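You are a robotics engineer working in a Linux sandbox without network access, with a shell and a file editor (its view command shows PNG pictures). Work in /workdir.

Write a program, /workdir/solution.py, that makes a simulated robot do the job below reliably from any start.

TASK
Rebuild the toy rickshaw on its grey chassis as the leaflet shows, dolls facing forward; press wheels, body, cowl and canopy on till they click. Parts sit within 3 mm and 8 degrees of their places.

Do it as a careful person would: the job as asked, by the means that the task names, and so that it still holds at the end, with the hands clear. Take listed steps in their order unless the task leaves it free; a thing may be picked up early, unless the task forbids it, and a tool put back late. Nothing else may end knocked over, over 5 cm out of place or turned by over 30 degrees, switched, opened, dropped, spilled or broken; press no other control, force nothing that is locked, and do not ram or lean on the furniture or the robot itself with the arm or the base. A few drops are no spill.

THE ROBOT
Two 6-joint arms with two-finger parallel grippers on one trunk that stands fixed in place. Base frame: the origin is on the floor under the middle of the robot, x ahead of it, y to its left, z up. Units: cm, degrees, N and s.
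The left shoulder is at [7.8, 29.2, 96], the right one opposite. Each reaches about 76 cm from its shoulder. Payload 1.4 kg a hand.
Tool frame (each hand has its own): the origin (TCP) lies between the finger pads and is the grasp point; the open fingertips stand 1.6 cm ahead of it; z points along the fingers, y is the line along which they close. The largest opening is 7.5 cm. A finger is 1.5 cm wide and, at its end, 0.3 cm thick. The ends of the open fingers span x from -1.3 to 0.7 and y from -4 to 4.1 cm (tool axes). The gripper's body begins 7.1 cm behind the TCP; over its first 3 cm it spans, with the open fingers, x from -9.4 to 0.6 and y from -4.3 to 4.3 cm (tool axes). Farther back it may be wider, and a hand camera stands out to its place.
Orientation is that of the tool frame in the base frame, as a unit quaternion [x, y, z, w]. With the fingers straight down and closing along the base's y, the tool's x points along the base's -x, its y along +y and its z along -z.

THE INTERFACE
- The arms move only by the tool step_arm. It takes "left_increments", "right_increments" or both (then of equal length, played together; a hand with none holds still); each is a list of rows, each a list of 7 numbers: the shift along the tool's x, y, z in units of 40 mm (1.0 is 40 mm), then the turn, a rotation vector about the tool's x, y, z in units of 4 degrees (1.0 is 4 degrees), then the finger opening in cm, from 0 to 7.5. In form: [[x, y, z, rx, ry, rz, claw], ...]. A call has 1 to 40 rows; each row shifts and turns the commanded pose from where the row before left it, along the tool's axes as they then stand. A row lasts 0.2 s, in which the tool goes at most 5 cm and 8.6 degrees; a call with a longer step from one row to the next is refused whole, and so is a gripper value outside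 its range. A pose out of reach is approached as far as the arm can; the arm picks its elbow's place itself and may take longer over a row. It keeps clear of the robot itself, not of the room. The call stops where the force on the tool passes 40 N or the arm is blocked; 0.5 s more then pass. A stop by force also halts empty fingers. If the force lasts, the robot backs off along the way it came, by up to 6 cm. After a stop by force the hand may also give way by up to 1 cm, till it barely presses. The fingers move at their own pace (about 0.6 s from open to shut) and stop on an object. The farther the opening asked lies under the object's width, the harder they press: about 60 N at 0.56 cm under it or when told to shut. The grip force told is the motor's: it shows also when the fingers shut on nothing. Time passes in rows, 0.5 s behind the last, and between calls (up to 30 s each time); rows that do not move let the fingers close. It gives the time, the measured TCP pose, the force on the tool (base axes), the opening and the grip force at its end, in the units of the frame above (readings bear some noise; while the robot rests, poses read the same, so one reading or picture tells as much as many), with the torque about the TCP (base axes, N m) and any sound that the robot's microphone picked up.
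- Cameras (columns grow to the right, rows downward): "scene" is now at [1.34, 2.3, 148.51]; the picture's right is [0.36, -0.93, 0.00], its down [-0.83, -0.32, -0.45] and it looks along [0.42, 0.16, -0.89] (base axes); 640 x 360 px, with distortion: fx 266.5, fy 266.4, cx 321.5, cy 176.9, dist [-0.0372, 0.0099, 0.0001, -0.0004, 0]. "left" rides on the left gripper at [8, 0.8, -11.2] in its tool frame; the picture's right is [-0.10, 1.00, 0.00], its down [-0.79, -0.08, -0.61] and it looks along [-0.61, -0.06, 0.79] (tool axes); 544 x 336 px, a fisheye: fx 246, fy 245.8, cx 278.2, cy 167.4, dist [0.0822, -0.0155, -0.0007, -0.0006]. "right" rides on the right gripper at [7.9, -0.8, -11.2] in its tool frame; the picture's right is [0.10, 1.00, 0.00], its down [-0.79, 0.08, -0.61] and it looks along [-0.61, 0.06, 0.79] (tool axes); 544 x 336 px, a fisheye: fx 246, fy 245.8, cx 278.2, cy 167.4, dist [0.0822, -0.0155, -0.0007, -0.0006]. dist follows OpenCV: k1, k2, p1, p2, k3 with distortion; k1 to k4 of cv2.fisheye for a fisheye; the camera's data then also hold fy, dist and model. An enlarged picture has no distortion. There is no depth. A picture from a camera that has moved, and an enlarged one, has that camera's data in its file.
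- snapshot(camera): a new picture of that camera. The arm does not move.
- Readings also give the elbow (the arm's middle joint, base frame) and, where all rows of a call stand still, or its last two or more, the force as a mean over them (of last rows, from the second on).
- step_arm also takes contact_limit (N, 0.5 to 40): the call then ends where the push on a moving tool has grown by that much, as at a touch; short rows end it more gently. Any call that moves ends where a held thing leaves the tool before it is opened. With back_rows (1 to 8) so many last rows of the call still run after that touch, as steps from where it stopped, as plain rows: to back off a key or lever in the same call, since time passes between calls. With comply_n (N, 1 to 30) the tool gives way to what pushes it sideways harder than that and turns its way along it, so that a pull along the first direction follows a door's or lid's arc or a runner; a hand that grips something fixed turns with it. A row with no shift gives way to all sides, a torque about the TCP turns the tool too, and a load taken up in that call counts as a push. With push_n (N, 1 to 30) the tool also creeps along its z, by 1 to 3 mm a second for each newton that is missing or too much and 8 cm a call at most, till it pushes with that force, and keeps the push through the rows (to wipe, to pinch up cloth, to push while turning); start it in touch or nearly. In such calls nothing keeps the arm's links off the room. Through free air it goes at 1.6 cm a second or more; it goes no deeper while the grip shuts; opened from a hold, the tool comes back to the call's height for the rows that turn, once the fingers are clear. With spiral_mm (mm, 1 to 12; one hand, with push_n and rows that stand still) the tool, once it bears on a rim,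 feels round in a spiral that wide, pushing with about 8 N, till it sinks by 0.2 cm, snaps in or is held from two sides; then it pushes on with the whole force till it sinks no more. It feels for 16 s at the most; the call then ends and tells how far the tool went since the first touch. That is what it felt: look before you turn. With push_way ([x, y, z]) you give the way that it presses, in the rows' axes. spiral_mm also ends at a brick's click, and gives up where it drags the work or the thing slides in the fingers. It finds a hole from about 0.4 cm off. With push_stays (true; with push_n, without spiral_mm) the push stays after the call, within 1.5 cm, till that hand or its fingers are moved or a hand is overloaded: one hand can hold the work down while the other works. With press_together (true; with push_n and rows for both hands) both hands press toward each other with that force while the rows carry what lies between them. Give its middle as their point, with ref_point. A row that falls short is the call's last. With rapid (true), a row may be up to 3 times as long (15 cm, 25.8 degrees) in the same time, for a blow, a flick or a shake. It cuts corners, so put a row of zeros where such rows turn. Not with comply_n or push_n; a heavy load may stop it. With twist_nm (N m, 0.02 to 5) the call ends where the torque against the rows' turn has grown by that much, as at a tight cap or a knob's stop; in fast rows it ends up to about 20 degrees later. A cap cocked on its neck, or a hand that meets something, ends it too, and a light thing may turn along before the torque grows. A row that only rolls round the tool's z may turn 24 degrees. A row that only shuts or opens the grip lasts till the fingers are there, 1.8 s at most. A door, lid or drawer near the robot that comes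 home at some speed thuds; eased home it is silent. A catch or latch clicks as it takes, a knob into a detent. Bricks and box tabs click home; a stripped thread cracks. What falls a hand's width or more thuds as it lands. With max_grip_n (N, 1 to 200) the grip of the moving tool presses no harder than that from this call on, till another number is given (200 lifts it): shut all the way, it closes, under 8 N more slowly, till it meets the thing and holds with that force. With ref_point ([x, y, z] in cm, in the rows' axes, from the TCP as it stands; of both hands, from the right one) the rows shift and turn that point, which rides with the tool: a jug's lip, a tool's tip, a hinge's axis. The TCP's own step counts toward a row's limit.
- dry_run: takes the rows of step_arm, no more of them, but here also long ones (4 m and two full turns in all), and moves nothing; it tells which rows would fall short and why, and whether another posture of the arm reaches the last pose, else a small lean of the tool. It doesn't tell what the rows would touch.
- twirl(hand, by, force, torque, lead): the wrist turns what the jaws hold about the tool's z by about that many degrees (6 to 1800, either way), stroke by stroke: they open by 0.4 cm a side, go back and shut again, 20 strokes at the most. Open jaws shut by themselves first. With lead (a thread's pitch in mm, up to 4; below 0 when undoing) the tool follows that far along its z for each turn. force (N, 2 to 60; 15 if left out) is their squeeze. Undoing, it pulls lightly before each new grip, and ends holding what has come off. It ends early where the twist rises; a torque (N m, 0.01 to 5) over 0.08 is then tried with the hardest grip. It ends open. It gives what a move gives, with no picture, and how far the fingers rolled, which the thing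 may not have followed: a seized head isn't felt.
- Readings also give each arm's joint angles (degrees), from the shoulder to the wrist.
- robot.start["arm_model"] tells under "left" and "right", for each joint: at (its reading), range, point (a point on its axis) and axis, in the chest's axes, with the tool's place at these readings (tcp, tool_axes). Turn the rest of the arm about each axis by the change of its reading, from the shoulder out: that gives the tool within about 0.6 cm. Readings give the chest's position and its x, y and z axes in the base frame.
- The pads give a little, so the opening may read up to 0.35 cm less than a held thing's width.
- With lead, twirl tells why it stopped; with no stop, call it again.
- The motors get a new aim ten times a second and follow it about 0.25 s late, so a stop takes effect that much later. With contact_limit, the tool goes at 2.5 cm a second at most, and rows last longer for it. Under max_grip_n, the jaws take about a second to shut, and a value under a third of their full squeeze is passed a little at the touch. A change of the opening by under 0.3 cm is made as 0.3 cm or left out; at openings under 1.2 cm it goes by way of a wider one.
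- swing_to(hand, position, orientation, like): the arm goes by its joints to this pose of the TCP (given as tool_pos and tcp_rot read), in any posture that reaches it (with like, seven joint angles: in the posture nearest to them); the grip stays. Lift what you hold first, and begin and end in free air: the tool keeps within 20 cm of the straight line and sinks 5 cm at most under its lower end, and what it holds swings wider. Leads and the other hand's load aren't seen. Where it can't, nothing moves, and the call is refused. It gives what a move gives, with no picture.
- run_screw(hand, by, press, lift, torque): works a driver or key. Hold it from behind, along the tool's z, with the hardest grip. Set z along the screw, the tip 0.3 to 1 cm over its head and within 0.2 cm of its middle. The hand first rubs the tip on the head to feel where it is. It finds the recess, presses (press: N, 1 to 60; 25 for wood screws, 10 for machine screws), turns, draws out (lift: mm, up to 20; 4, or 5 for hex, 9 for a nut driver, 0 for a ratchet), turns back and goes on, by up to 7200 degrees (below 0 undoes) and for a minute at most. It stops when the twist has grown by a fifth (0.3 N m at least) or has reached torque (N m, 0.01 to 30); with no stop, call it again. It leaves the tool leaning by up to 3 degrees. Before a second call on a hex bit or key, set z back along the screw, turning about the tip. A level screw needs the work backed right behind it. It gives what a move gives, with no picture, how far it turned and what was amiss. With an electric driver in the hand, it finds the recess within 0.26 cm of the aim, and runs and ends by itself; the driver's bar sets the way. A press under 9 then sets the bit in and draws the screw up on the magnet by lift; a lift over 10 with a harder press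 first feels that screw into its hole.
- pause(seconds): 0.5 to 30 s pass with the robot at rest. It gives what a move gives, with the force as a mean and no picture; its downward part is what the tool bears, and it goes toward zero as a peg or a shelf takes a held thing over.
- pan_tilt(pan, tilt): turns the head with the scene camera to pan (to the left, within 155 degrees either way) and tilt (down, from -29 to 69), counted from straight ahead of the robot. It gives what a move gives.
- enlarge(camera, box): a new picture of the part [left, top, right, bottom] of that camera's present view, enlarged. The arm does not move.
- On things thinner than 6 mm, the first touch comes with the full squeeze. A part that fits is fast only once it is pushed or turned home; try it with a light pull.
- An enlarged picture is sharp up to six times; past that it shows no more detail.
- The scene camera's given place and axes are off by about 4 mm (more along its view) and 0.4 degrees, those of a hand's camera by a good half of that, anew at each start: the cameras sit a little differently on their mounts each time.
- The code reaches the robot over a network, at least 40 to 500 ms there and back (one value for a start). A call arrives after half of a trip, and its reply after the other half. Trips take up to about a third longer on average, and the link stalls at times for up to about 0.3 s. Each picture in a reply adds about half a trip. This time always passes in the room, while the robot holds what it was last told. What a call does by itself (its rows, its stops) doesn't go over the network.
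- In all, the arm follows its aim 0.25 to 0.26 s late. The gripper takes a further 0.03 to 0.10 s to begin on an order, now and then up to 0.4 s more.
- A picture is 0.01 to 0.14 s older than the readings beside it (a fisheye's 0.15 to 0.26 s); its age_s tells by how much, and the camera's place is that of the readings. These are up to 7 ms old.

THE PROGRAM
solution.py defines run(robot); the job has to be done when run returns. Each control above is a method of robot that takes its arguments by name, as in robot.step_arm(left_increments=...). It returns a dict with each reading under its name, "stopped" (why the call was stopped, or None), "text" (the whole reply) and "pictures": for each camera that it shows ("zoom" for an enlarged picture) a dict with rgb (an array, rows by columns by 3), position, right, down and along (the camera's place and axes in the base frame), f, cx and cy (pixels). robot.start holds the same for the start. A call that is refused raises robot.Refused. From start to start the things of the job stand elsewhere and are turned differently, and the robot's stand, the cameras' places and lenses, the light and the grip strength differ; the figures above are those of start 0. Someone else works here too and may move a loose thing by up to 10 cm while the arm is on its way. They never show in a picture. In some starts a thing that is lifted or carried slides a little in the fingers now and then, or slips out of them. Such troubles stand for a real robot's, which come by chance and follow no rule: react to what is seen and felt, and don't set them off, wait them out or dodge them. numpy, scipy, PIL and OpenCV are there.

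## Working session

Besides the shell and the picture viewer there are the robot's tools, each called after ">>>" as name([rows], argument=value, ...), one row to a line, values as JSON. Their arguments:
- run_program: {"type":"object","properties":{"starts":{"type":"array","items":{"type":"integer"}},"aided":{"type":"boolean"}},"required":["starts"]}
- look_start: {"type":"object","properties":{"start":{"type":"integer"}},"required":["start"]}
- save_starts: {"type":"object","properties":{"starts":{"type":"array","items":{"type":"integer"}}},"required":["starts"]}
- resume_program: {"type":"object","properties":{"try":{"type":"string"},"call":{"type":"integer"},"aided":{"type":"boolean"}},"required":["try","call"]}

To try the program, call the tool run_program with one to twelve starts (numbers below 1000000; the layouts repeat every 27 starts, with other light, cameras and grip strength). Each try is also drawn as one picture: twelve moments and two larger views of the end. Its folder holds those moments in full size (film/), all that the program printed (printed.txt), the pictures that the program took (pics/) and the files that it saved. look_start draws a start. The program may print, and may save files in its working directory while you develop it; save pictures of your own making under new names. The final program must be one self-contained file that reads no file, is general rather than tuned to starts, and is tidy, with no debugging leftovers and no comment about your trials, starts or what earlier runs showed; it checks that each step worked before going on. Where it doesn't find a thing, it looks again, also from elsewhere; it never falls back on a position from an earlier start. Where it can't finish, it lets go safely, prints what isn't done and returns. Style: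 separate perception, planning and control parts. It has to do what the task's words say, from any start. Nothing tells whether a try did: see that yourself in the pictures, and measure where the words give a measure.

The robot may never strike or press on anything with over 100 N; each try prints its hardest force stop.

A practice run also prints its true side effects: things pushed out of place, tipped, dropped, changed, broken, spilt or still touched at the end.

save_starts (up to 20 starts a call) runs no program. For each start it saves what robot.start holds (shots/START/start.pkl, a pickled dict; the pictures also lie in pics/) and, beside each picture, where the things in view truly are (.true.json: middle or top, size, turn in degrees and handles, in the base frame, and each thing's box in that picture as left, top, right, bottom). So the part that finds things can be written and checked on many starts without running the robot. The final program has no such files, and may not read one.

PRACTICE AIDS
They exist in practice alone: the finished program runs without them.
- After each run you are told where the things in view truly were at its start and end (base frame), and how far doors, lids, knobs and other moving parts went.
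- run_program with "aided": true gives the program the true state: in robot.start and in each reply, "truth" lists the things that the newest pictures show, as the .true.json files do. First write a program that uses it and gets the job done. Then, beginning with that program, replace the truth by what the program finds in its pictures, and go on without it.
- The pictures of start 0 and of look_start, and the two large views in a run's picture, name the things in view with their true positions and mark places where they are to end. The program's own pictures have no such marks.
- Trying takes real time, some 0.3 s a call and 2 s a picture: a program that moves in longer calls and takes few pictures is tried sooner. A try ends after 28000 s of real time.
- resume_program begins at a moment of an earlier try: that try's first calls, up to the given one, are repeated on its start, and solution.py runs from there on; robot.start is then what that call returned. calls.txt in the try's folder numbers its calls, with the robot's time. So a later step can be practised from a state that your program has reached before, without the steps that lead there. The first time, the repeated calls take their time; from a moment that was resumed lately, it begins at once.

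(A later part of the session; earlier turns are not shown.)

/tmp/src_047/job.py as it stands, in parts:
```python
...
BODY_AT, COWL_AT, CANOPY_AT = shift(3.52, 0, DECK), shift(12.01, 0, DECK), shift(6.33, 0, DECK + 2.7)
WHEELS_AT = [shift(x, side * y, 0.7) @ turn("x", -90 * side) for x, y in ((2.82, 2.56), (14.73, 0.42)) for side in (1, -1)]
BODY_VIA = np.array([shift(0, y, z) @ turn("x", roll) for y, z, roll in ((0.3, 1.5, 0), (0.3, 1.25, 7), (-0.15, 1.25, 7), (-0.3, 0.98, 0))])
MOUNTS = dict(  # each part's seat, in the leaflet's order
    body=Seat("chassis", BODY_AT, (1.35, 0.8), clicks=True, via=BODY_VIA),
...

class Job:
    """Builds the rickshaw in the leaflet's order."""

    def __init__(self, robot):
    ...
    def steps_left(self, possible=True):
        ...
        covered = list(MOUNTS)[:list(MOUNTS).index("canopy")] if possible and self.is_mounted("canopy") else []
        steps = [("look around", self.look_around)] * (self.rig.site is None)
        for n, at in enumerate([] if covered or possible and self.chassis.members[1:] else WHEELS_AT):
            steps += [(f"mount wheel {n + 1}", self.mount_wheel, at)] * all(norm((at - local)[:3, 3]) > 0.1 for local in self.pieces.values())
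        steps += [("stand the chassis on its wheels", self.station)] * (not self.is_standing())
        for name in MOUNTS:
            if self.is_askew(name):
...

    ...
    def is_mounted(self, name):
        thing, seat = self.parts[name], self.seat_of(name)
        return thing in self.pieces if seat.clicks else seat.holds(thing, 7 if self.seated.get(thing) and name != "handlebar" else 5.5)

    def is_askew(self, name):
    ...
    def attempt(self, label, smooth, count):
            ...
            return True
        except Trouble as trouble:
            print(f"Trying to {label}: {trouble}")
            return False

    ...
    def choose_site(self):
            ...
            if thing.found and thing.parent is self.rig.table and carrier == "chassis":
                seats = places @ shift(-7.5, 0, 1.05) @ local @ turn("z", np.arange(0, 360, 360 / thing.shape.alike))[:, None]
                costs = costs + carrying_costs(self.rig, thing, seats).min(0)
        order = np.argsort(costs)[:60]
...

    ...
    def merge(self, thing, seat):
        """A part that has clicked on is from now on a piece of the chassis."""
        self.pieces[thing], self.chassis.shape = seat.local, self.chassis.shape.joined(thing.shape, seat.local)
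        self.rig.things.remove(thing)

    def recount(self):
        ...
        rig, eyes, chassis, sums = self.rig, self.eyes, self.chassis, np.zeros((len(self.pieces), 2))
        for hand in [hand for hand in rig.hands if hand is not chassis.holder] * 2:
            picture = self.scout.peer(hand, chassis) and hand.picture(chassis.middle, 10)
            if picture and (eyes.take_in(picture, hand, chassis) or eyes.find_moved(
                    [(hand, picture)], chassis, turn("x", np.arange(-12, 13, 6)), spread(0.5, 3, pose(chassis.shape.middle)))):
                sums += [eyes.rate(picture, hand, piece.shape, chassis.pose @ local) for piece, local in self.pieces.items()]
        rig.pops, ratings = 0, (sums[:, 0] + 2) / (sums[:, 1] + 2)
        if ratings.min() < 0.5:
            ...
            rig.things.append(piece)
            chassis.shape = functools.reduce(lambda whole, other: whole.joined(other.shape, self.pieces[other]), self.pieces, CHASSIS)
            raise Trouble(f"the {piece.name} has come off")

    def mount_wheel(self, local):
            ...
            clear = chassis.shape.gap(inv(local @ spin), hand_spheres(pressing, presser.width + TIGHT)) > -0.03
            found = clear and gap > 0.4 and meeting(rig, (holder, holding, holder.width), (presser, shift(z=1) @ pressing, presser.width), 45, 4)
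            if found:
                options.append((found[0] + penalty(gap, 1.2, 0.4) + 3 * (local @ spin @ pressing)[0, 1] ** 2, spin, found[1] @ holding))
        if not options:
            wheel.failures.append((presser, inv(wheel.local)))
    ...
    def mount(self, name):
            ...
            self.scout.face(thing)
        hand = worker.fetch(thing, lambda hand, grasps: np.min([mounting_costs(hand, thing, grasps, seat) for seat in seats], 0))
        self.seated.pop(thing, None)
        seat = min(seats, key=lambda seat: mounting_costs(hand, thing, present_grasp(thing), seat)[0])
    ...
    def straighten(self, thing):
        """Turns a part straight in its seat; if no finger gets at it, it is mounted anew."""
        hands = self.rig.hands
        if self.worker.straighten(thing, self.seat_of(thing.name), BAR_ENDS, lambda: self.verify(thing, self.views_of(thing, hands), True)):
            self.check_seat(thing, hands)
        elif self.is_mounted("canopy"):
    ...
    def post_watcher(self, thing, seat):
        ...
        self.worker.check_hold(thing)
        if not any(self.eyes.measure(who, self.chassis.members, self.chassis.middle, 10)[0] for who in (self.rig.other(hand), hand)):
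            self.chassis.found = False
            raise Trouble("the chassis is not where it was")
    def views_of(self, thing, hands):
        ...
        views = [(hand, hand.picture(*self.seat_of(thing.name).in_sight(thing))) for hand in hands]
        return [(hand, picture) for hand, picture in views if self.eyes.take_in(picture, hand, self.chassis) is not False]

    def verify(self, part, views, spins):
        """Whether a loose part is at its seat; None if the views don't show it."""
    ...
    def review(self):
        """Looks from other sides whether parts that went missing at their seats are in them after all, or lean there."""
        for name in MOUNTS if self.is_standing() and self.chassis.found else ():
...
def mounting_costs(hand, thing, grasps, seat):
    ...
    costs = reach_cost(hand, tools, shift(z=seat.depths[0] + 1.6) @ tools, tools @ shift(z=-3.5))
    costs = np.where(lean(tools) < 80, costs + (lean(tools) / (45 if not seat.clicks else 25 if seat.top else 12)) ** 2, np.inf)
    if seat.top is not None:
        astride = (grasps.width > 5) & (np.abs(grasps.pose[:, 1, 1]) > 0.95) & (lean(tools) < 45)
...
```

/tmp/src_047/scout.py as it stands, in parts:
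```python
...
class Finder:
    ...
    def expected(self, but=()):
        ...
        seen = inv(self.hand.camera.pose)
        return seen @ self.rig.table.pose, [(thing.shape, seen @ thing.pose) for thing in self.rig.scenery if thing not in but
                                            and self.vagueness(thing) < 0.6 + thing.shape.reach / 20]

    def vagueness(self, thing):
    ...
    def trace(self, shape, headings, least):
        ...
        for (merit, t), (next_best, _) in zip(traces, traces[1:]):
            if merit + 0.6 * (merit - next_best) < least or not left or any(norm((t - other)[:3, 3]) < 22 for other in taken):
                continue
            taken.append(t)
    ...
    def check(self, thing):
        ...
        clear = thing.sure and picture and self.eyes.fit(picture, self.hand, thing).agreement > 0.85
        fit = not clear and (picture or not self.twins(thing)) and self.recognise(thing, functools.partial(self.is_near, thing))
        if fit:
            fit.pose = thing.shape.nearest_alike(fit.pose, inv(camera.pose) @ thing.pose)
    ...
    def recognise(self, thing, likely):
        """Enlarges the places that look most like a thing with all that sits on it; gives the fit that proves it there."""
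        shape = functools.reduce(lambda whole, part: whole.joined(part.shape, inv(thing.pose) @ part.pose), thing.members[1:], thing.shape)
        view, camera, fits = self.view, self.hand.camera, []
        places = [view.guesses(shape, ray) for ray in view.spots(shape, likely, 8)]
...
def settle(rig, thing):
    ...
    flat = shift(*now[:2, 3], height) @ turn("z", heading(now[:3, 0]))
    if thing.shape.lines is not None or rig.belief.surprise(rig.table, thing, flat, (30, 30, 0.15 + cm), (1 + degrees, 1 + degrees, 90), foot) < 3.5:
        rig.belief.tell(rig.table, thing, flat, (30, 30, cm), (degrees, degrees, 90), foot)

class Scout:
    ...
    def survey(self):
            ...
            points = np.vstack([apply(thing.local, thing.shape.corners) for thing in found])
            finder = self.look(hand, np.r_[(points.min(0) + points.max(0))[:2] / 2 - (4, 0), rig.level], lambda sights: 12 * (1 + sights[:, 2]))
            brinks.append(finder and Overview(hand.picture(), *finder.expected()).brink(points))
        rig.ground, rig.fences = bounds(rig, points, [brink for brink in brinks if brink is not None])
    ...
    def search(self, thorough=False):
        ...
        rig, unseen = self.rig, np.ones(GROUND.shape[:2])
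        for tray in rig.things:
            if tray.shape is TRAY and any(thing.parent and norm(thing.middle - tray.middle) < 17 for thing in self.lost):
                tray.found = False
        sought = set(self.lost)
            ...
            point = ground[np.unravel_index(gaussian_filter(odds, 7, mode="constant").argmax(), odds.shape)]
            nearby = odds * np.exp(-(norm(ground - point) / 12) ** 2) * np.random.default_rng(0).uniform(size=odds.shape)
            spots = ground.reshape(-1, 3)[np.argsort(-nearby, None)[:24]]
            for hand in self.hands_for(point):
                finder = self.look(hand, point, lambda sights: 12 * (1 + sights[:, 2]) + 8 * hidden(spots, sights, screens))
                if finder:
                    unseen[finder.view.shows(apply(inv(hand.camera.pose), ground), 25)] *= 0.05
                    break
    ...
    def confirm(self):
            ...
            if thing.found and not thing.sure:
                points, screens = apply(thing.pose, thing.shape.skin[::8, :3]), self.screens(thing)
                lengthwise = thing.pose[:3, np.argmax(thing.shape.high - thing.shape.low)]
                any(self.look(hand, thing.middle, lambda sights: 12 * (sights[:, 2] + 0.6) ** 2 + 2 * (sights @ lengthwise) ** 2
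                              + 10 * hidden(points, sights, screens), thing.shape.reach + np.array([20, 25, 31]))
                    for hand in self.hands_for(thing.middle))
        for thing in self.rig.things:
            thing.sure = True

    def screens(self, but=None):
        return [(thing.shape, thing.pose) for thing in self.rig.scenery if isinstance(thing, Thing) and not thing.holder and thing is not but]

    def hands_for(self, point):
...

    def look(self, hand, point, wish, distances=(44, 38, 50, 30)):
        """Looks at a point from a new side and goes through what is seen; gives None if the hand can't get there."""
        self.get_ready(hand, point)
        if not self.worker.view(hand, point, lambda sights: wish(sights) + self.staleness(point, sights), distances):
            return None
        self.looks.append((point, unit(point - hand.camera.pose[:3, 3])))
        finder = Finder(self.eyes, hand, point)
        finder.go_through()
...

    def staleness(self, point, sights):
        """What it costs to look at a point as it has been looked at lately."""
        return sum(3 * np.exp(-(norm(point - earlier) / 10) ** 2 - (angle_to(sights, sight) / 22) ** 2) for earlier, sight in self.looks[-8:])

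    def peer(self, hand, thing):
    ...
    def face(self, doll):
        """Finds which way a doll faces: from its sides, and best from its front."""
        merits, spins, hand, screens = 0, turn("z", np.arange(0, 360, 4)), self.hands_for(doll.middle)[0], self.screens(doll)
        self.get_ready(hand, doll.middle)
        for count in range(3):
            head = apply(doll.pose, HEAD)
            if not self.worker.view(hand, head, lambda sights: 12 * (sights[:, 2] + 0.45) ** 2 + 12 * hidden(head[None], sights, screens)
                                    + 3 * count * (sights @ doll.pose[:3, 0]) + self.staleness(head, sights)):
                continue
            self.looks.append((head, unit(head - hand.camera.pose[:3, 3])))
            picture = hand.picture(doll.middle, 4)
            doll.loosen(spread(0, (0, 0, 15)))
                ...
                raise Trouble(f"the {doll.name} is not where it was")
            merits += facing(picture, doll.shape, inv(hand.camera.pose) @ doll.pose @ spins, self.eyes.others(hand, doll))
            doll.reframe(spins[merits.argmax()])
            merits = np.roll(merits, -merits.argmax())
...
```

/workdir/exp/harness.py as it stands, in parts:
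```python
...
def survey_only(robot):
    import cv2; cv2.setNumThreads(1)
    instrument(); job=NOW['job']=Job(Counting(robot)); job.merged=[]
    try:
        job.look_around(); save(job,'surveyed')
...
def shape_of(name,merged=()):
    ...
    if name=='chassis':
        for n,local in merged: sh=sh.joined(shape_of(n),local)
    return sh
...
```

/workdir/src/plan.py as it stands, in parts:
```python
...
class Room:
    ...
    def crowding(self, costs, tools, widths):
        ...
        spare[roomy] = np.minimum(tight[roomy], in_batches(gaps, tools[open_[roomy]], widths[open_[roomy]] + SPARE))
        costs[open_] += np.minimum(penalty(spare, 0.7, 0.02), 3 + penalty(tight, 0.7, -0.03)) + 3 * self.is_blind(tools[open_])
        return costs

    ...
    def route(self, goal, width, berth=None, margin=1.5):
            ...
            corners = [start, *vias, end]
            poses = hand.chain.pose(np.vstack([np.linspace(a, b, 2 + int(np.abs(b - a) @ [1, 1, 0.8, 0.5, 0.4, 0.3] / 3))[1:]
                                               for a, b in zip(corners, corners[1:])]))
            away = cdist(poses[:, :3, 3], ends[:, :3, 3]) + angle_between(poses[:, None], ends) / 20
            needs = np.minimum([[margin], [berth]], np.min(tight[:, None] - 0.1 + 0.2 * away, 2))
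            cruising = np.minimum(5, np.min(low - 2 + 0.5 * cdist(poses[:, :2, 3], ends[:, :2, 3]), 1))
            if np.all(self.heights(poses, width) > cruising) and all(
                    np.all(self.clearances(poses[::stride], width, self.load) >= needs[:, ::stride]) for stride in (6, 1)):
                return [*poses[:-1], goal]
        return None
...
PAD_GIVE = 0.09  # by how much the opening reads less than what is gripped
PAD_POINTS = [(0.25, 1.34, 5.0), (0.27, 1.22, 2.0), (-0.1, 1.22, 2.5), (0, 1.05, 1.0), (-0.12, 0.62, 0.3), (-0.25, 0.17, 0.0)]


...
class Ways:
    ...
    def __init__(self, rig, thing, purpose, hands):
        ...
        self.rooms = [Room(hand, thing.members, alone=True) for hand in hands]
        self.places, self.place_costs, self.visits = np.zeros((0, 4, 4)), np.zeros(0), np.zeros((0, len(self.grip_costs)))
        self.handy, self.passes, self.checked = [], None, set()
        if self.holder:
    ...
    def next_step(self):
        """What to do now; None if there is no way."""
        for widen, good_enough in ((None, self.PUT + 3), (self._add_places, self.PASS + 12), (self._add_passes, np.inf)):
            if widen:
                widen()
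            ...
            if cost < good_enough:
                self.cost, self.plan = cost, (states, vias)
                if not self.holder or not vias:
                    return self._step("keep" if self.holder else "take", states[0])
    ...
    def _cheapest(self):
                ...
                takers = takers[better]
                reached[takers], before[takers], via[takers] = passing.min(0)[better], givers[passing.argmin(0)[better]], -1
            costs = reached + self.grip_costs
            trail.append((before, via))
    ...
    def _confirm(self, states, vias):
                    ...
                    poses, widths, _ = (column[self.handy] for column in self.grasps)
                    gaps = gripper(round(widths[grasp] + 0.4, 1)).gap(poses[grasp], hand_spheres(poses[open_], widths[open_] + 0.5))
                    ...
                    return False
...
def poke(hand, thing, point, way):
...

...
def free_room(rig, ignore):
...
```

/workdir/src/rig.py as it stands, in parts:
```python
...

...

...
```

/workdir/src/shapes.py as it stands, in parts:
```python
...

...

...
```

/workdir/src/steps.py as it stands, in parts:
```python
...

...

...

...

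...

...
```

```bash
cd /workdir; python - <<'E'
exec(open('/tmp/sub.py').read())
sub('src/plan.py',
("""        costs[open_] += np.minimum(penalty(spare, 0.7, 0.02), 3 + penalty(tight, 0.7, -0.03)) + 3 * self.is_blind(tools[open_])
""","""        nearness = np.minimum(penalty(spare, 0.7, 0.02), 3 + penalty(tight, 0.7, -0.03))
        costs[open_] += nearness + 3 * self.is_blind(tools[open_])
"""),
("""            poses = hand.chain.pose(np.vstack([np.linspace(a, b, 2 + int(np.abs(b - a) @ [1, 1, 0.8, 0.5, 0.4, 0.3] / 3))[1:]
                                               for a, b in zip(corners, corners[1:])]))
""","""            legs = [np.linspace(a, b, 2 + int(np.abs(b - a) @ [1, 1, 0.8, 0.5, 0.4, 0.3] / 3))[1:]
                    for a, b in zip(corners, corners[1:])]
            poses = hand.chain.pose(np.vstack(legs))
"""),
("""            if np.all(self.heights(poses, width) > cruising) and all(
                    np.all(self.clearances(poses[::stride], width, self.load) >= needs[:, ::stride]) for stride in (6, 1)):
""","""            clear = (np.all(self.clearances(poses[::step], width, self.load) >= needs[:, ::step]) for step in (6, 1))
            if np.all(self.heights(poses, width) > cruising) and all(clear):
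"""),
("""PAD_POINTS = [(0.25, 1.34, 5.0), (0.27, 1.22, 2.0), (-0.1, 1.22, 2.5), (0, 1.05, 1.0), (-0.12, 0.62, 0.3), (-0.25, 0.17, 0.0)]
""","""PAD_POINTS = [  # x and z of the points of the pads that may hold a thing, and what that costs
    (0.25, 1.34, 5.0), (0.27, 1.22, 2.0), (-0.1, 1.22, 2.5), (0, 1.05, 1.0), (-0.12, 0.62, 0.3), (-0.25, 0.17, 0.0)]
"""),
("""        self.places, self.place_costs, self.visits = np.zeros((0, 4, 4)), np.zeros(0), np.zeros((0, len(self.grip_costs)))
""","""        self.places, self.place_costs = np.zeros((0, 4, 4)), np.zeros(0)
        self.visits = np.zeros((0, len(self.grip_costs)))
"""),
("""        for widen, good_enough in ((None, self.PUT + 3), (self._add_places, self.PASS + 12), (self._add_passes, np.inf)):
""","""        stages = (None, self.PUT + 3), (self._add_places, self.PASS + 12), (self._add_passes, np.inf)
        for widen, good_enough in stages:
"""),
("""                self.cost, self.plan = cost, (states, vias)
""",""),
("""                reached[takers], before[takers], via[takers] = passing.min(0)[better], givers[passing.argmin(0)[better]], -1
""","""                reached[takers], via[takers] = passing.min(0)[better], -1
                before[takers] = givers[passing.argmin(0)[better]]
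"""),
("""                    gaps = gripper(round(widths[grasp] + 0.4, 1)).gap(poses[grasp], hand_spheres(poses[open_], widths[open_] + 0.5))
""","""                    mates = hand_spheres(poses[open_], widths[open_] + 0.5)
                    gaps = gripper(round(widths[grasp] + 0.4, 1)).gap(poses[grasp], mates)
"""),
('''"""The best pose, after its cost, for the shut fingers to stand just before a point of a thing and push it by a way."""''',
 '''"""The cost and the best pose for the shut fingers to stand before a point of a thing and push it by a way."""'''),
("""    tools = pose(point + 0.3 * unit(np.cross(along, np.cross(axes[:, :3, 2], along))) - 0.5 * along) @ axes @ shift(*-FINGERTIP)
""","""    tips = point + 0.3 * unit(np.cross(along, np.cross(axes[:, :3, 2], along))) - 0.5 * along
    tools = pose(tips) @ axes @ shift(*-FINGERTIP)
"""),
("""        costs[open_] += penalty(in_batches(room.gaps, stage[open_], 0.0), 0.8, 0.12) + 0.75 * room.is_blind(tools[open_])
""","""        gaps = in_batches(room.gaps, stage[open_], 0.0)
        costs[open_] += penalty(gaps, 0.8, 0.12) + 0.75 * room.is_blind(tools[open_])
"""),
("""    points, room, on_tray = np.dstack([GROUND, np.full(rig.ground.shape, rig.level)]), rig.ground, np.zeros(rig.ground.shape, bool)
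""","""    points = np.dstack([GROUND, np.full(rig.ground.shape, rig.level)])
    room, on_tray = rig.ground, np.zeros(rig.ground.shape, bool)
"""),
("""                beyond = (np.abs(apply(inv(thing.pose), points) - thing.shape.middle) - (thing.shape.high - thing.shape.middle))[..., :2]
""","""                middle, high = thing.shape.middle, thing.shape.high
                beyond = (np.abs(apply(inv(thing.pose), points) - middle) - (high - middle))[..., :2]
"""))
sub('src/steps.py',
("""        hindered = min(gap_between(arrived, room.mate), 9 if mate.load is None else mate.load.shape.gap(mate.load.pose, arrived, 9)) < self.rig.berth - 0.5
""","""        to_load = 9 if mate.load is None else mate.load.shape.gap(mate.load.pose, arrived, 9)
        hindered = min(gap_between(arrived, room.mate), to_load) < self.rig.berth - 0.5
"""),
("""        self.view(self.rig.other(hand), point, lambda sights: 5 * ((sights @ own) ** 2 + sights[:, 2] ** 2) + 6 * hidden(points, sights, screens),
                  keep_off=np.vstack(arm_spheres(hand, tools, hand.solve(tools)[0], hand.width + SPARE, hand.load_spheres())))
""","""        working = np.vstack(arm_spheres(hand, tools, hand.solve(tools)[0], hand.width + SPARE, hand.load_spheres()))

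        def wish(sights):
            return 5 * ((sights @ own) ** 2 + sights[:, 2] ** 2) + 6 * hidden(points, sights, screens)

        self.view(self.rig.other(hand), point, wish, keep_off=working)
"""),
("""            hand.move(*(room.route(hand.chain.pose(room.raised(hand.joints, lack)), hand.width, 1.5) or [hand.tool.pose]))
""","""            route = room.route(hand.chain.pose(room.raised(hand.joints, lack)), hand.width, 1.5)
            hand.move(*(route or [hand.tool.pose]))
"""),
("""        if not seen or hand.solve(goal)[1] < 1 or Room(hand, thing.members).gaps(goal, step.width + TIGHT, table=False) < -0.1:
""","""        blocked = Room(hand, thing.members).gaps(goal, step.width + TIGHT, table=False) < -0.1
        if blocked or not seen or hand.solve(goal)[1] < 1:
"""),
("""            return np.vstack([visit_costs(hand, thing.shape, grasps, places) + extra[:, None] for places, extra in choices])
""","""            return np.vstack([visit_costs(hand, thing.shape, grasps, some) + extra[:, None] for some, extra in choices])
"""),
("""            left = Room(hand, alone=True).crowding(costs(hand, held)[:, 0], places @ held.pose, held.width.repeat(len(places)))
""","""            widths = held.width.repeat(len(places))
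            left = Room(hand, alone=True).crowding(costs(hand, held)[:, 0], places @ held.pose, widths)
"""),
("""            if not (self.edge_in(thing, seat) if edgewise else hand.creep(seat.above(depth + 0.35, aim) @ inv(thing.local), 0.2, 2)):
""","""            near = seat.above(depth + 0.35, aim) @ inv(thing.local)
            if not (self.edge_in(thing, seat) if edgewise else hand.creep(near, 0.2, 2)):
"""),
('''"""Lets one side of a part in first and leans it on the vehicle, which gives way, till the other side follows."""''',
 '''"""Lets one side of a part in first and leans it on the vehicle, which gives way, till the other follows."""'''),
("""            moves = {hand: hand.steps_to_aim(pose(YIELDING * across - advance * axis) @ hand.aim @ twist_pose(steering * astray))}
""","""            onward = pose(YIELDING * across - advance * axis) @ hand.aim @ twist_pose(steering * astray)
            moves = {hand: hand.steps_to_aim(onward)}
"""),
("""                height, strain = height + UNREAD_GIVE * push, pose_twist(inv(holder.tool.read @ slack[holder]) @ holder.aim)
""","""                height += UNREAD_GIVE * push
                strain = pose_twist(inv(holder.tool.read @ slack[holder]) @ holder.aim)
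"""),
("""            home = rig.clicks > clicks if seat.clicks else height < seat.fall or deep and push > (3 if height < 0.08 else 9)
            if home or stopped or norm(strain[:3]) > MOST_STRAIN or push > (33 if deep else 12 if height < depth - 0.25 else 6.5):
""","""            bottomed = height < seat.fall or deep and push > (3 if height < 0.08 else 9)
            home = rig.clicks > clicks if seat.clicks else bottomed
            most = 33 if deep else 12 if height < depth - 0.25 else 6.5
            if home or stopped or norm(strain[:3]) > MOST_STRAIN or push > most:
"""),
("""        screens = [(other.shape, other.pose) for other in seat.carrier.members if other is not thing] + [(hand.tool.shape, tool)]
        self.watch(hand, np.array([tool, tool @ shift(z=-4)]), thing.middle, apply(thing.pose, thing.shape.skin[::8, :3]), screens)
""","""        screens = [(other.shape, other.pose) for other in seat.carrier.members if other is not thing]
        self.watch(hand, np.array([tool, tool @ shift(z=-4)]), thing.middle, thing.surface,
                   [*screens, (hand.tool.shape, tool)])
"""),
("""        free = hand.creep(seat.pose @ start @ shift(z=-1.5), 0.2) and self.look_at_seat(hand, thing, seat) and hand.creep(seat.pose @ start, 0.1)
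""","""        free = (hand.creep(seat.pose @ start @ shift(z=-1.5), 0.2) and self.look_at_seat(hand, thing, seat)
                and hand.creep(seat.pose @ start, 0.1))
"""))
sub('src/rig.py',
("""    @property
    def holder(self):""","""    @property
    def surface(self):
        \"\"\"A few points on it.\"\"\"
        return apply(self.pose, self.shape.skin[::8, :3])

    @property
    def holder(self):"""))
sub('src/shapes.py',
("""    def joined(self, other, t):
        return Shape([*self.solids, *(solid.moved(t) for solid in other.solids)], self.pinches)
""","""    def joined(self, placed):
        \"\"\"This shape together with some others, each at its pose on it.\"\"\"
        added = [solid.moved(t) for other, t in placed for solid in other.solids]
        return Shape([*self.solids, *added], self.pinches) if added else self
"""))
sub('src/scout.py',
("""        return seen @ self.rig.table.pose, [(thing.shape, seen @ thing.pose) for thing in self.rig.scenery if thing not in but
                                            and self.vagueness(thing) < 0.6 + thing.shape.reach / 20]
""","""        known = [(thing.shape, seen @ thing.pose) for thing in self.rig.scenery
                 if thing not in but and self.vagueness(thing) < 0.6 + thing.shape.reach / 20]
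        return seen @ self.rig.table.pose, known
"""),
("""            if merit + 0.6 * (merit - next_best) < least or not left or any(norm((t - other)[:3, 3]) < 22 for other in taken):
""","""            twice = any(norm((t - other)[:3, 3]) < 22 for other in taken)
            if merit + 0.6 * (merit - next_best) < least or twice or not left:
"""),
("""        fit = not clear and (picture or not self.twins(thing)) and self.recognise(thing, functools.partial(self.is_near, thing))
""","""        anew = not clear and (picture or not self.twins(thing))
        fit = anew and self.recognise(thing, functools.partial(self.is_near, thing))
"""),
('''"""Enlarges the places that look most like a thing with all that sits on it; gives the fit that proves it there."""''',
 '''"""Enlarges the places that look most like a thing with all that sits on it; gives the fit that proves it."""'''),
("""        shape = functools.reduce(lambda whole, part: whole.joined(part.shape, inv(thing.pose) @ part.pose), thing.members[1:], thing.shape)
""","""        shape = thing.shape.joined((part.shape, inv(thing.pose) @ part.pose) for part in thing.members[1:])
"""),
("""    if thing.shape.lines is not None or rig.belief.surprise(rig.table, thing, flat, (30, 30, 0.15 + cm), (1 + degrees, 1 + degrees, 90), foot) < 3.5:
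""","""    surprise = rig.belief.surprise(rig.table, thing, flat, (30, 30, 0.15 + cm), (1 + degrees, 1 + degrees, 90), foot)
    if thing.shape.lines is not None or surprise < 3.5:
"""),
("""            finder = self.look(hand, np.r_[(points.min(0) + points.max(0))[:2] / 2 - (4, 0), rig.level], lambda sights: 12 * (1 + sights[:, 2]))
""","""            middle = np.r_[(points.min(0) + points.max(0))[:2] / 2 - (4, 0), rig.level]
            finder = self.look(hand, middle, lambda sights: 12 * (1 + sights[:, 2]))
"""),
("""        for tray in rig.things:
            if tray.shape is TRAY and any(thing.parent and norm(thing.middle - tray.middle) < 17 for thing in self.lost):
""","""        for tray in [thing for thing in rig.things if thing.shape is TRAY]:
            if any(thing.parent and norm(thing.middle - tray.middle) < 17 for thing in self.lost):
"""),
("""            nearby = odds * np.exp(-(norm(ground - point) / 12) ** 2) * np.random.default_rng(0).uniform(size=odds.shape)
""","""            lots = np.random.default_rng(0).uniform(size=odds.shape)
            nearby = odds * np.exp(-(norm(ground - point) / 12) ** 2) * lots
"""),
("""            for hand in self.hands_for(point):
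                finder = self.look(hand, point, lambda sights: 12 * (1 + sights[:, 2]) + 8 * hidden(spots, sights, screens))
""","""            for hand in self.hands_for(point):
                finder = self.look(hand, point,
                                   lambda sights: 12 * (1 + sights[:, 2]) + 8 * hidden(spots, sights, screens))
"""),
("""                points, screens = apply(thing.pose, thing.shape.skin[::8, :3]), self.screens(thing)
                lengthwise = thing.pose[:3, np.argmax(thing.shape.high - thing.shape.low)]
                any(self.look(hand, thing.middle, lambda sights: 12 * (sights[:, 2] + 0.6) ** 2 + 2 * (sights @ lengthwise) ** 2
                              + 10 * hidden(points, sights, screens), thing.shape.reach + np.array([20, 25, 31]))
                    for hand in self.hands_for(thing.middle))
        for thing in self.rig.things:
            thing.sure = True

    def screens(self, but=None):
        return [(thing.shape, thing.pose) for thing in self.rig.scenery if isinstance(thing, Thing) and not thing.holder and thing is not but]
""","""                self.look_closer(thing)
        for thing in self.rig.things:
            thing.sure = True

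    def look_closer(self, thing):
        points, screens = thing.surface, self.screens(thing)
        lengthwise = thing.pose[:3, np.argmax(thing.shape.high - thing.shape.low)]

        def wish(sights):
            return 12 * (sights[:, 2] + 0.6) ** 2 + 2 * (sights @ lengthwise) ** 2 + 10 * hidden(points, sights, screens)

        for hand in self.hands_for(thing.middle):
            if self.look(hand, thing.middle, wish, thing.shape.reach + np.array([20, 25, 31])):
                break

    def screens(self, but=None):
        return [(thing.shape, thing.pose) for thing in self.rig.scenery
                if isinstance(thing, Thing) and not thing.holder and thing is not but]
"""),
("""        points, screens = apply(thing.pose, thing.shape.skin[::8, :3]), self.screens(thing)
        self.worker.rise(hand)
        if not self.worker.view(hand, thing.middle, lambda sights: 6 * (sights[:, 2] + 0.5) ** 2 + 10 * hidden(points, sights, screens)
                                + self.staleness(thing.middle, sights)):
            return False
        self.looks.append((thing.middle, unit(thing.middle - hand.camera.pose[:3, 3])))
        return True
""","""        points, screens = thing.surface, self.screens(thing)
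        self.worker.rise(hand)
        return self.view_anew(hand, thing.middle,
                              lambda sights: 6 * (sights[:, 2] + 0.5) ** 2 + 10 * hidden(points, sights, screens))
"""),
("""        if not self.worker.view(hand, point, lambda sights: wish(sights) + self.staleness(point, sights), distances):
            return None
        self.looks.append((point, unit(point - hand.camera.pose[:3, 3])))
        finder""","""        if not self.view_anew(hand, point, wish, distances):
            return None
        finder"""),
("""    def staleness(self, point, sights):
        \"\"\"What it costs to look at a point as it has been looked at lately.\"\"\"
        return sum(3 * np.exp(-(norm(point - earlier) / 10) ** 2 - (angle_to(sights, sight) / 22) ** 2) for earlier, sight in self.looks[-8:])
""","""    def view_anew(self, hand, point, wish, distances=NEAR_VIEWS):
        \"\"\"Brings a hand to a sight of a point that is unlike the latest ones; tells whether it could.\"\"\"
        def staleness(sights):
            return sum(3 * np.exp(-(norm(point - earlier) / 10) ** 2 - (angle_to(sights, sight) / 22) ** 2)
                       for earlier, sight in self.looks[-8:])

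        arrived = self.worker.view(hand, point, lambda sights: wish(sights) + staleness(sights), distances)
        if arrived:
            self.looks.append((point, unit(point - hand.camera.pose[:3, 3])))
        return arrived
"""),
("""distances=(44, 38, 50, 30)):""","""distances=FAR_VIEWS):"""),
("""        merits, spins, hand, screens = 0, turn("z", np.arange(0, 360, 4)), self.hands_for(doll.middle)[0], self.screens(doll)
        self.get_ready(hand, doll.middle)
""","""        merits, spins = 0, turn("z", np.arange(0, 360, 4))
        hand, screens = self.hands_for(doll.middle)[0], self.screens(doll)

        def wish(sights):
            from_behind = count * (sights @ doll.pose[:3, 0])
            return 12 * (sights[:, 2] + 0.45) ** 2 + 12 * hidden(head[None], sights, screens) + 3 * from_behind

        self.get_ready(hand, doll.middle)
"""),
("""            if not self.worker.view(hand, head, lambda sights: 12 * (sights[:, 2] + 0.45) ** 2 + 12 * hidden(head[None], sights, screens)
                                    + 3 * count * (sights @ doll.pose[:3, 0]) + self.staleness(head, sights)):
                continue
            self.looks.append((head, unit(head - hand.camera.pose[:3, 3])))
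""","""            if not self.view_anew(hand, head, wish):
                continue
"""),
("""            merits += facing(picture, doll.shape, inv(hand.camera.pose) @ doll.pose @ spins, self.eyes.others(hand, doll))
""","""            poses = inv(hand.camera.pose) @ doll.pose @ spins
            merits += facing(picture, doll.shape, poses, self.eyes.others(hand, doll))
"""))
sub('src/steps.py',("distances=(18, 23, 29, 36, 44), keep_off","distances=NEAR_VIEWS, keep_off"),
("NOSE_DOWN = turn","NEAR_VIEWS, FAR_VIEWS = (18, 23, 29, 36, 44), (44, 38, 50, 30)  # cm from a camera to what it sees, the best first\nNOSE_DOWN = turn"))
sub('src/job.py',
("import functools\n",""),
("import numpy as np\n","import cv2\nimport numpy as np\n"),
("""WHEELS_AT = [shift(x, side * y, 0.7) @ turn("x", -90 * side) for x, y in ((2.82, 2.56), (14.73, 0.42)) for side in (1, -1)]
""","""WHEELS_AT = [shift(x, side * y, 0.7) @ turn("x", -90 * side)
             for x, y in ((2.82, 2.56), (14.73, 0.42)) for side in (1, -1)]
"""),
("""            steps += [(f"mount wheel {n + 1}", self.mount_wheel, at)] * all(norm((at - local)[:3, 3]) > 0.1 for local in self.pieces.values())
        steps += [("stand the chassis on its wheels", self.station)] * (not self.is_standing())
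""","""            if all(norm((at - local)[:3, 3]) > 0.1 for local in self.pieces.values()):
                steps.append((f"mount wheel {n + 1}", self.mount_wheel, at))
        if not self.is_standing():
            steps.append(("stand the chassis on its wheels", self.station))
"""),
("""        steps = [("look around", self.look_around)] * (self.rig.site is None)
""","""        steps = [("look around", self.look_around)] if self.rig.site is None else []
"""),
("""        return thing in self.pieces if seat.clicks else seat.holds(thing, 7 if self.seated.get(thing) and name != "handlebar" else 5.5)
""","""        degrees = 7 if self.seated.get(thing) and name != "handlebar" else 5.5
        return thing in self.pieces if seat.clicks else seat.holds(thing, degrees)
"""),
("""                seats = places @ shift(-7.5, 0, 1.05) @ local @ turn("z", np.arange(0, 360, 360 / thing.shape.alike))[:, None]
""","""                spins = turn("z", np.arange(0, 360, 360 / thing.shape.alike))
                seats = places @ shift(-7.5, 0, 1.05) @ local @ spins[:, None]
"""),
("""        self.pieces[thing], self.chassis.shape = seat.local, self.chassis.shape.joined(thing.shape, seat.local)
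""","""        self.pieces[thing], self.chassis.shape = seat.local, self.chassis.shape.joined([(thing.shape, seat.local)])
"""),
("""        for hand in [hand for hand in rig.hands if hand is not chassis.holder] * 2:
""","""        rolls, play = turn("x", np.arange(-12, 13, 6)), spread(0.5, 3, pose(chassis.shape.middle))
        for hand in [hand for hand in rig.hands if hand is not chassis.holder] * 2:
"""),
("""            if picture and (eyes.take_in(picture, hand, chassis) or eyes.find_moved(
                    [(hand, picture)], chassis, turn("x", np.arange(-12, 13, 6)), spread(0.5, 3, pose(chassis.shape.middle)))):
                sums += [eyes.rate(picture, hand, piece.shape, chassis.pose @ local) for piece, local in self.pieces.items()]
""","""            views = [(hand, picture)]
            if picture and (eyes.take_in(picture, hand, chassis) or eyes.find_moved(views, chassis, rolls, play)):
                sums += [eyes.rate(picture, hand, piece.shape, chassis.pose @ at) for piece, at in self.pieces.items()]
"""),
("""functools.reduce(lambda whole, other: whole.joined(other.shape, self.pieces[other]), self.pieces, CHASSIS)""","""CHASSIS.joined((other.shape, at) for other, at in self.pieces.items())"""),
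("""            found = clear and gap > 0.4 and meeting(rig, (holder, holding, holder.width), (presser, shift(z=1) @ pressing, presser.width), 45, 4)
            if found:
                options.append((found[0] + penalty(gap, 1.2, 0.4) + 3 * (local @ spin @ pressing)[0, 1] ** 2, spin, found[1] @ holding))
""","""            sides = (holder, holding, holder.width), (presser, shift(z=1) @ pressing, presser.width)
            found = clear and gap > 0.4 and meeting(rig, *sides, 45, 4)
            if found:
                cost = found[0] + penalty(gap, 1.2, 0.4) + 3 * (local @ spin @ pressing)[0, 1] ** 2
                options.append((cost, spin, found[1] @ holding))
"""),
("""        hand = worker.fetch(thing, lambda hand, grasps: np.min([mounting_costs(hand, thing, grasps, seat) for seat in seats], 0))
""","""        hand = worker.fetch(thing, lambda who, grasps: np.min([mounting_costs(who, thing, grasps, s) for s in seats], 0))
"""),
("""        hands = self.rig.hands
        if self.worker.straighten(thing, self.seat_of(thing.name), BAR_ENDS, lambda: self.verify(thing, self.views_of(thing, hands), True)):
""","""        hands, seat = self.rig.hands, self.seat_of(thing.name)
        if self.worker.straighten(thing, seat, BAR_ENDS, lambda: self.verify(thing, self.views_of(thing, hands), True)):
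"""),
("""        if not any(self.eyes.measure(who, self.chassis.members, self.chassis.middle, 10)[0] for who in (self.rig.other(hand), hand)):
""","""        hands = self.rig.other(hand), hand
        if not any(self.eyes.measure(who, self.chassis.members, self.chassis.middle, 10)[0] for who in hands):
"""),
("""        return [(hand, picture) for hand, picture in views if self.eyes.take_in(picture, hand, self.chassis) is not False]
""","""        return [(hand, picture) for hand, picture in views
                if self.eyes.take_in(picture, hand, self.chassis) is not False]
"""),
('''"""Looks from other sides whether parts that went missing at their seats are in them after all, or lean there."""''',
 '''"""Looks from other sides whether parts that went missing at their seats sit or lean in them after all."""'''),
("""    costs = np.where(lean(tools) < 80, costs + (lean(tools) / (45 if not seat.clicks else 25 if seat.top else 12)) ** 2, np.inf)
""","""    fair_lean = 45 if not seat.clicks else 25 if seat.top else 12
    costs = np.where(lean(tools) < 80, costs + (lean(tools) / fair_lean) ** 2, np.inf)
"""),
("""        except Trouble as trouble:
            print(f"Trying to""","""        except SETBACKS as trouble:
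            print(f"Trying to"""),
("""                except Trouble as trouble:
                    print(f"Clearing""","""                except SETBACKS as trouble:
                    print(f"Clearing"""),
("""

class Job:""","""SETBACKS = Trouble, ValueError, IndexError, cv2.error  # also what a picture or a plan with nothing in it may raise


class Job:"""))
sub('exp/harness.py',("sh=sh.joined(shape_of(n),local)","sh=sh.joined([(shape_of(n),local)])"))
E
grep -n "joined\|\.plan\b\|\.cost\b" exp/fake.py exp/harness.py | cut -c1-150; grep -n "joined" src/*.py | cut -c1-140; python exp/wrap.py w src/plan.py src/steps.py src/scout.py src/job.py; awk 'length>120{print FILENAME": "FNR}' src/*.py
```

```text
exp/fake.py:100:        for i in np.argsort(-m)[:6]: print('    w',G.width[ok[i]],'z',tools[i,:3,2],'x',tools[i,:3,0],f'c {c[ok[i]]+G.cost[ok[i]]:.1f}
exp/harness.py:177:        for n,local in merged: sh=sh.joined([(shape_of(n),local)])
src/job.py:149:        self.pieces[thing], self.chassis.shape = seat.local, self.chassis.shape.joined([(thing.shape, seat.local)])
src/job.py:168:            chassis.shape = CHASSIS.joined((other.shape, at) for other, at in self.pieces.items())
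src/scout.py:121:        shape = thing.shape.joined((part.shape, inv(thing.pose) @ part.pose) for part in thing.members[1:])
src/shapes.py:107:    def joined(self, placed):
#####
src/plan.py
            first, last = (random.choice([self.raised, self.drawn_back])(q, random.uniform(2, 14))
                           for q in (start, end))
        sides = [(step.hand, inv(middle) @ step.grasp, step.width + SPARE)
                 for step in (self._step(None, s) for s in states)]
        gaps = [Room(hand, alone=True).gaps(frames[batch] @ tool, width, moved(inv(tool), ball))
                for hand, tool, width in (first, second)]
    axes = (turn("z", random.uniform(0, 360, 9000)) @ turn("y", random.uniform(100, 175, 9000))
            @ turn("z", random.uniform(0, 360, 9000)))
    costs = (penalty(room.ravel(), 8, -2) + reach_cost(hand, tools, shift(z=2 * thing.shape.reach) @ tools)
             + apart(tools, hand.tool.pose) / 20)
#####
src/steps.py
class Seat(namedtuple("Seat", "carrier local depths clicks lead fall via flank top",
                      defaults=[False, 0, -1, (), None, None])):
#####
src/scout.py
            elif (fit.sure or not thing.sure
                  or fit.merit > 0.72 and self.eyes.fit(fit.picture, self.hand, thing).agreement < fit.agreement - 0.1):
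    beyond = min((np.max(np.abs(apply(inv(tray.pose) @ thing.pose, thing.shape.corners)[:, :2]) - TRAY.high[:2], 1)
                  for tray in trays), key=np.min, default=np.ones(1))
            return (12 * (sights[:, 2] + 0.6) ** 2 + 2 * (sights @ lengthwise) ** 2
                    + 10 * hidden(points, sights, screens))
#####
src/job.py
BODY_VIA = np.array([shift(0, y, z) @ turn("x", roll)
                     for y, z, roll in ((0.3, 1.5, 0), (0.3, 1.25, 7), (-0.15, 1.25, 7), (-0.3, 0.98, 0))])
        hand = worker.fetch(thing,
                            lambda who, grasps: np.min([mounting_costs(who, thing, grasps, s) for s in seats], 0))
        screens = [(hand.tool.shape, shift(z=depths[-1]) @ tools[0]),
                   *((part.shape, part.pose) for part in self.chassis.members)]
    costs[fit] = (penalty(gaps, 0.8, 0.25) + 2 * penalty(-norm(axle - UP), -2, -4.5) + 2 * (axle[:, 0] < 0)
                  + 12 * (1 - np.abs(tools[fit, 2, 2])))
        later = (seat.pose @ pose(point, grasps.pose[:, :3, :3]) @ shift(*-FINGERTIP)
                 for point in (seat.flank, seat.top + 3 * UP))
```

```bash
cd /workdir; cat > exp/build.py <<'E'
"""dev only: joins src/*.py to one file"""
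import ast,sys
def chunks(module):
    src=open(f'/workdir/src/{module}.py').read(); lines=src.split('\n'); out=[]; last=None
    for n in ast.parse(src).body:
        if isinstance(n,(ast.Import,ast.ImportFrom)): continue
        a=min([n.lineno]+[d.lineno for d in getattr(n,'decorator_list',[])])-1
        name=getattr(n,'name',None) or ast.unparse(n.targets[0]).strip('()').split(',')[0]
        out.append(dict(module=module,name=name,text='\n'.join(lines[a:n.end_lineno]),block=hasattr(n,'name'),gap=1 if last is None else min(a-last,1))); last=n.end_lineno
    return out
ALL={m:chunks(m) for m in 'geo kin shapes parts vision spot belief plan rig eyes steps scout job'.split()}
def take(m,*names):
    got=[c for c in ALL[m] if not names or c['name'] in names]; assert not names or len(got)==len(names),(m,names)
    ALL[m]=[c for c in ALL[m] if c not in got]; return got
seat=take('steps','Seat'); assembly=take('job','DECK','BODY_AT','WHEELS_AT','BODY_VIA','MOUNTS','UNSTEADY','BAR_ENDS','BAR_LEANINGS','PARTS')
costs=take('job','holding_costs','pressing_costs','carrying_costs','mounting_costs'); finder=take('scout','Finder','settle'); thing=take('rig','Thing')
SECTIONS=[('Models: geometry and the arms',take('geo')+take('kin')),
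 ('Models: the shapes of the things, and how the parts go together',take('shapes')+take('parts')+seat+assembly),
 ('Perception: fitting a known shape to a picture',take('vision')),
 ('Perception: finding things in a picture of the table',take('spot')),
 ('Perception: what is believed about the arms and the things',take('belief')+thing+take('eyes')+finder),
 ('Planning: routes, grasps, views and places',take('plan')+costs),
 ('Control: the arms',take('rig')),
 ('Control: handling a thing, and looking around',take('steps')+take('scout')),
 ('Control: the job',take('job'))]
HEAD='''"""Builds the toy rickshaw on its chassis, in the order of its leaflet.

The hands' cameras find every part by fitting a model of its shape to their pictures. One Kalman filter holds the poses
of the things together with the errors of the arms, so a part is always placed relative to its seat as that is seen.
One hand holds the chassis while the other presses the wheels on. Then the vehicle is stood on the table, and for each
further part one hand mounts it while the other watches. Each step is checked by sight, force or sound; after a mishap
the robot looks around again and repeats what is undone.

Lengths are in cm, angles in degrees and forces in N. A pose is a 4 x 4 matrix.
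"""
import functools
import itertools
from collections import Counter, namedtuple

import cv2
import numpy as np
from numpy.lib.stride_tricks import sliding_window_view
from scipy.ndimage import gaussian_filter, gaussian_filter1d, grey_dilation, maximum_filter1d
from scipy.spatial import ConvexHull, cKDTree
from scipy.spatial.distance import cdist
from scipy.spatial.transform import Rotation
'''
out=HEAD
for title,cs in SECTIONS:
    bar='# '+'-'*118; out+=f'\n\n{bar}\n# {title}\n{bar}\n'; prev=None
    for c in cs:
        out+='\n'*(2 if c['block'] or prev and prev['block'] else 1 if prev is None or prev['module']!=c['module'] else c['gap'])+c['text']+'\n'; prev=c
out+='''

def run(robot):
    cv2.setNumThreads(1)
    Job(robot).run()
'''
open(sys.argv[1],'w').write(out); print(len(out.split('\n')),'lines',max(map(len,out.split('\n'))))
import builtins,symtable
g={}; exec(compile(out,'built','exec'),g)
def walk(t):
    for s in t.get_symbols():
        if s.is_global() and s.is_referenced() and s.get_name() not in g and not hasattr(builtins,s.get_name()): print('UNDEFINED',s.get_name(),t.get_name())
    for c in t.get_children(): walk(c)
walk(symtable.symtable(out,'built','exec'))
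names=[n.id for n in ast.walk(ast.parse(out)) if isinstance(n,ast.Name) and isinstance(n.ctx,ast.Load)]+[n.attr for n in ast.walk(ast.parse(out)) if isinstance(n,ast.Attribute) and isinstance(n.ctx,ast.Load)]
defs=[n.name for n in ast.walk(ast.parse(out)) if isinstance(n,(ast.FunctionDef,ast.ClassDef))]+[n.attr for n in ast.walk(ast.parse(out)) if isinstance(n,ast.Attribute) and isinstance(n.ctx,ast.Store)]
print('unused',sorted({k for k in [*g,*defs] if k not in names and not k.startswith('__')}))
E
python exp/build.py /tmp/built.py; cat exp/fk.sh; bash exp/fk.sh 2>&1 | tail -25 | cut -c1-200
```

```text
3377 lines 120
UNDEFINED axis top
UNDEFINED x top
UNDEFINED z top
UNDEFINED back top
UNDEFINED colour top
UNDEFINED spots top
UNDEFINED y top
UNDEFINED side top
UNDEFINED roll top
UNDEFINED tilt top
UNDEFINED azimuth top
UNDEFINED spin top
UNDEFINED dip top
unused []
cd /workdir
(OMP_NUM_THREADS=1 python exp/fake.py q 0 1 2 3 4 5 6 7 8 > /tmp/f1.txt 2>&1 &  OMP_NUM_THREADS=1 python exp/fake.py q 9 10 11 12 13 14 15 16 > /tmp/f2.txt 2>&1; wait); cat /tmp/f1.txt /tmp/f2.txt | sed 's/tL:wheel tL:wheel tL:wheel tL:wheel/4W/; s/chassis/ch/g; s/handlebar/hb/g; s/passenger/pas/g; s/suitcase/su/g; s/canopy/can/g; s/driver/drv/g'
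4 [36. 14.] 0 mem 268 cpu 20 sim 475 calls 267 pics 121 tL:ch pL:ch tR:ch tL:wheel tL:wheel pR:ch tR:ch tL:wheel tL:wheel pR:ch tL:ch pL:ch tL:body tL:cowl tL:seat tL:bench tR:hb tR:drv tL:pas tR:can 
The rickshaw is built.
5 [43. 13.] -180 mem 274 cpu 31 sim 551 calls 323 pics 130 tR:ch tL:wheel tL:wheel pR:ch tR:ch tL:wheel tL:wheel pR:ch tL:ch pL:ch tL:body tL:cowl pL:cowl tL:cowl tR:seat tL:bench tR:hb pR:hb tR:hb tR
The rickshaw is built.
6 [34.  8.] 160 mem 287 cpu 31 sim 475 calls 261 pics 121 tR:ch tL:wheel tL:wheel pR:ch tR:ch tL:wheel tL:wheel pR:ch tL:body tR:cowl tR:seat tL:bench tR:hb hL:hb tR:drv tL:pas tR:can tR:su pR:su tL:s
The rickshaw is built.
7 [39.  3.] -180 mem 287 cpu 21 sim 465 calls 265 pics 121 tR:ch tL:wheel tL:wheel pR:ch tR:ch tL:wheel tL:wheel pR:ch tL:body tR:cowl tR:seat tL:bench tR:hb tR:drv pR:drv tL:drv tL:pas tR:can pR:can 
The rickshaw is built.
8 [39. 12.] -160 mem 290 cpu 21 sim 467 calls 267 pics 121 tL:ch pL:ch tR:ch tL:wheel tL:wheel pR:ch tR:ch tL:wheel tL:wheel pR:ch tL:ch pL:ch tL:body tL:cowl tR:seat tL:bench tR:hb tR:drv tL:pas tR:c
The rickshaw is built.
9 [37.  6.] 180 mem 221 cpu 20 sim 441 calls 250 pics 118 tL:ch pL:ch tR:ch tL:wheel tL:wheel pR:ch tR:ch tL:wheel tL:wheel pR:ch tL:body tR:cowl tR:seat tL:bench tR:hb tR:drv tL:pas tR:can tR:su 
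The rickshaw is built.
10 [37.  2.] -180 mem 238 cpu 19 sim 442 calls 250 pics 118 tL:ch pL:ch tR:ch tL:wheel tL:wheel pR:ch tR:ch tL:wheel tL:wheel pR:ch tL:body tR:cowl tR:seat tL:bench tR:hb tR:drv tL:pas tR:can tR:su 
The rickshaw is built.
11 [33.  6.] -180 mem 253 cpu 25 sim 465 calls 268 pics 121 tL:ch pL:ch tR:ch tL:wheel tL:wheel pR:ch tR:ch tL:wheel tL:wheel pR:ch tL:body tR:cowl tR:seat tL:bench tR:hb tR:drv pR:drv tR:drv tL:pas t
The rickshaw is built.
12 [38.  8.] 180 mem 257 cpu 21 sim 453 calls 252 pics 118 tL:ch pL:ch tR:ch tL:wheel tL:wheel pR:ch tR:ch tL:wheel tL:wheel pR:ch tL:body tR:cowl tR:seat tL:bench tR:hb tR:drv tL:pas tR:can tR:su 
The rickshaw is built.
13 [38.  5.] 160 mem 271 cpu 19 sim 423 calls 234 pics 115 tR:ch tL:wheel tL:wheel pR:ch tR:ch tL:wheel tL:wheel pR:ch tL:body tR:cowl tR:seat tL:bench tR:hb tR:drv tL:pas tR:can tR:su 
The rickshaw is built.
14 [40. -0.] 160 mem 277 cpu 28 sim 473 calls 266 pics 121 tR:ch tL:wheel tL:wheel pR:ch tR:ch tL:wheel tL:wheel pR:ch tL:body tR:cowl tR:seat tL:bench tR:can pR:can tR:hb pR:hb tR:hb tR:drv tL:pas tR
The rickshaw is built.
15 [42. 10.] -180 mem 280 cpu 29 sim 586 calls 337 pics 133 tL:ch pL:ch tR:ch tL:wheel tL:wheel pR:ch tR:ch tL:wheel tL:wheel pR:ch tL:ch pL:ch tL:body tL:cowl pL:cowl tL:cowl tR:seat tL:bench tR:hb t
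The rickshaw is built.
16 [34.  7.] -180 mem 282 cpu 25 sim 459 calls 263 pics 121 tR:ch tL:wheel tL:wheel pR:ch tR:ch tL:wheel tL:wheel pR:ch tL:body tR:cowl tR:seat tL:bench tR:hb hL:hb tR:drv pR:drv tL:drv tL:pas tR:can 
```

```bash
cd /workdir; cat /tmp/f1.txt /tmp/f2.txt | grep -c "is built"; cat > solution.py <<'E'
import sys, os; sys.path.insert(0,'/workdir/exp')
print('numpy' in sys.modules, os.environ.get('OPENBLAS_NUM_THREADS'), os.environ.get('OMP_NUM_THREADS'))
import harness, resource
def run(robot):
    harness.main(robot, cap=1400)
    print('peak MB', resource.getrusage(0).ru_maxrss // 1024)
E
```

```text
17
```

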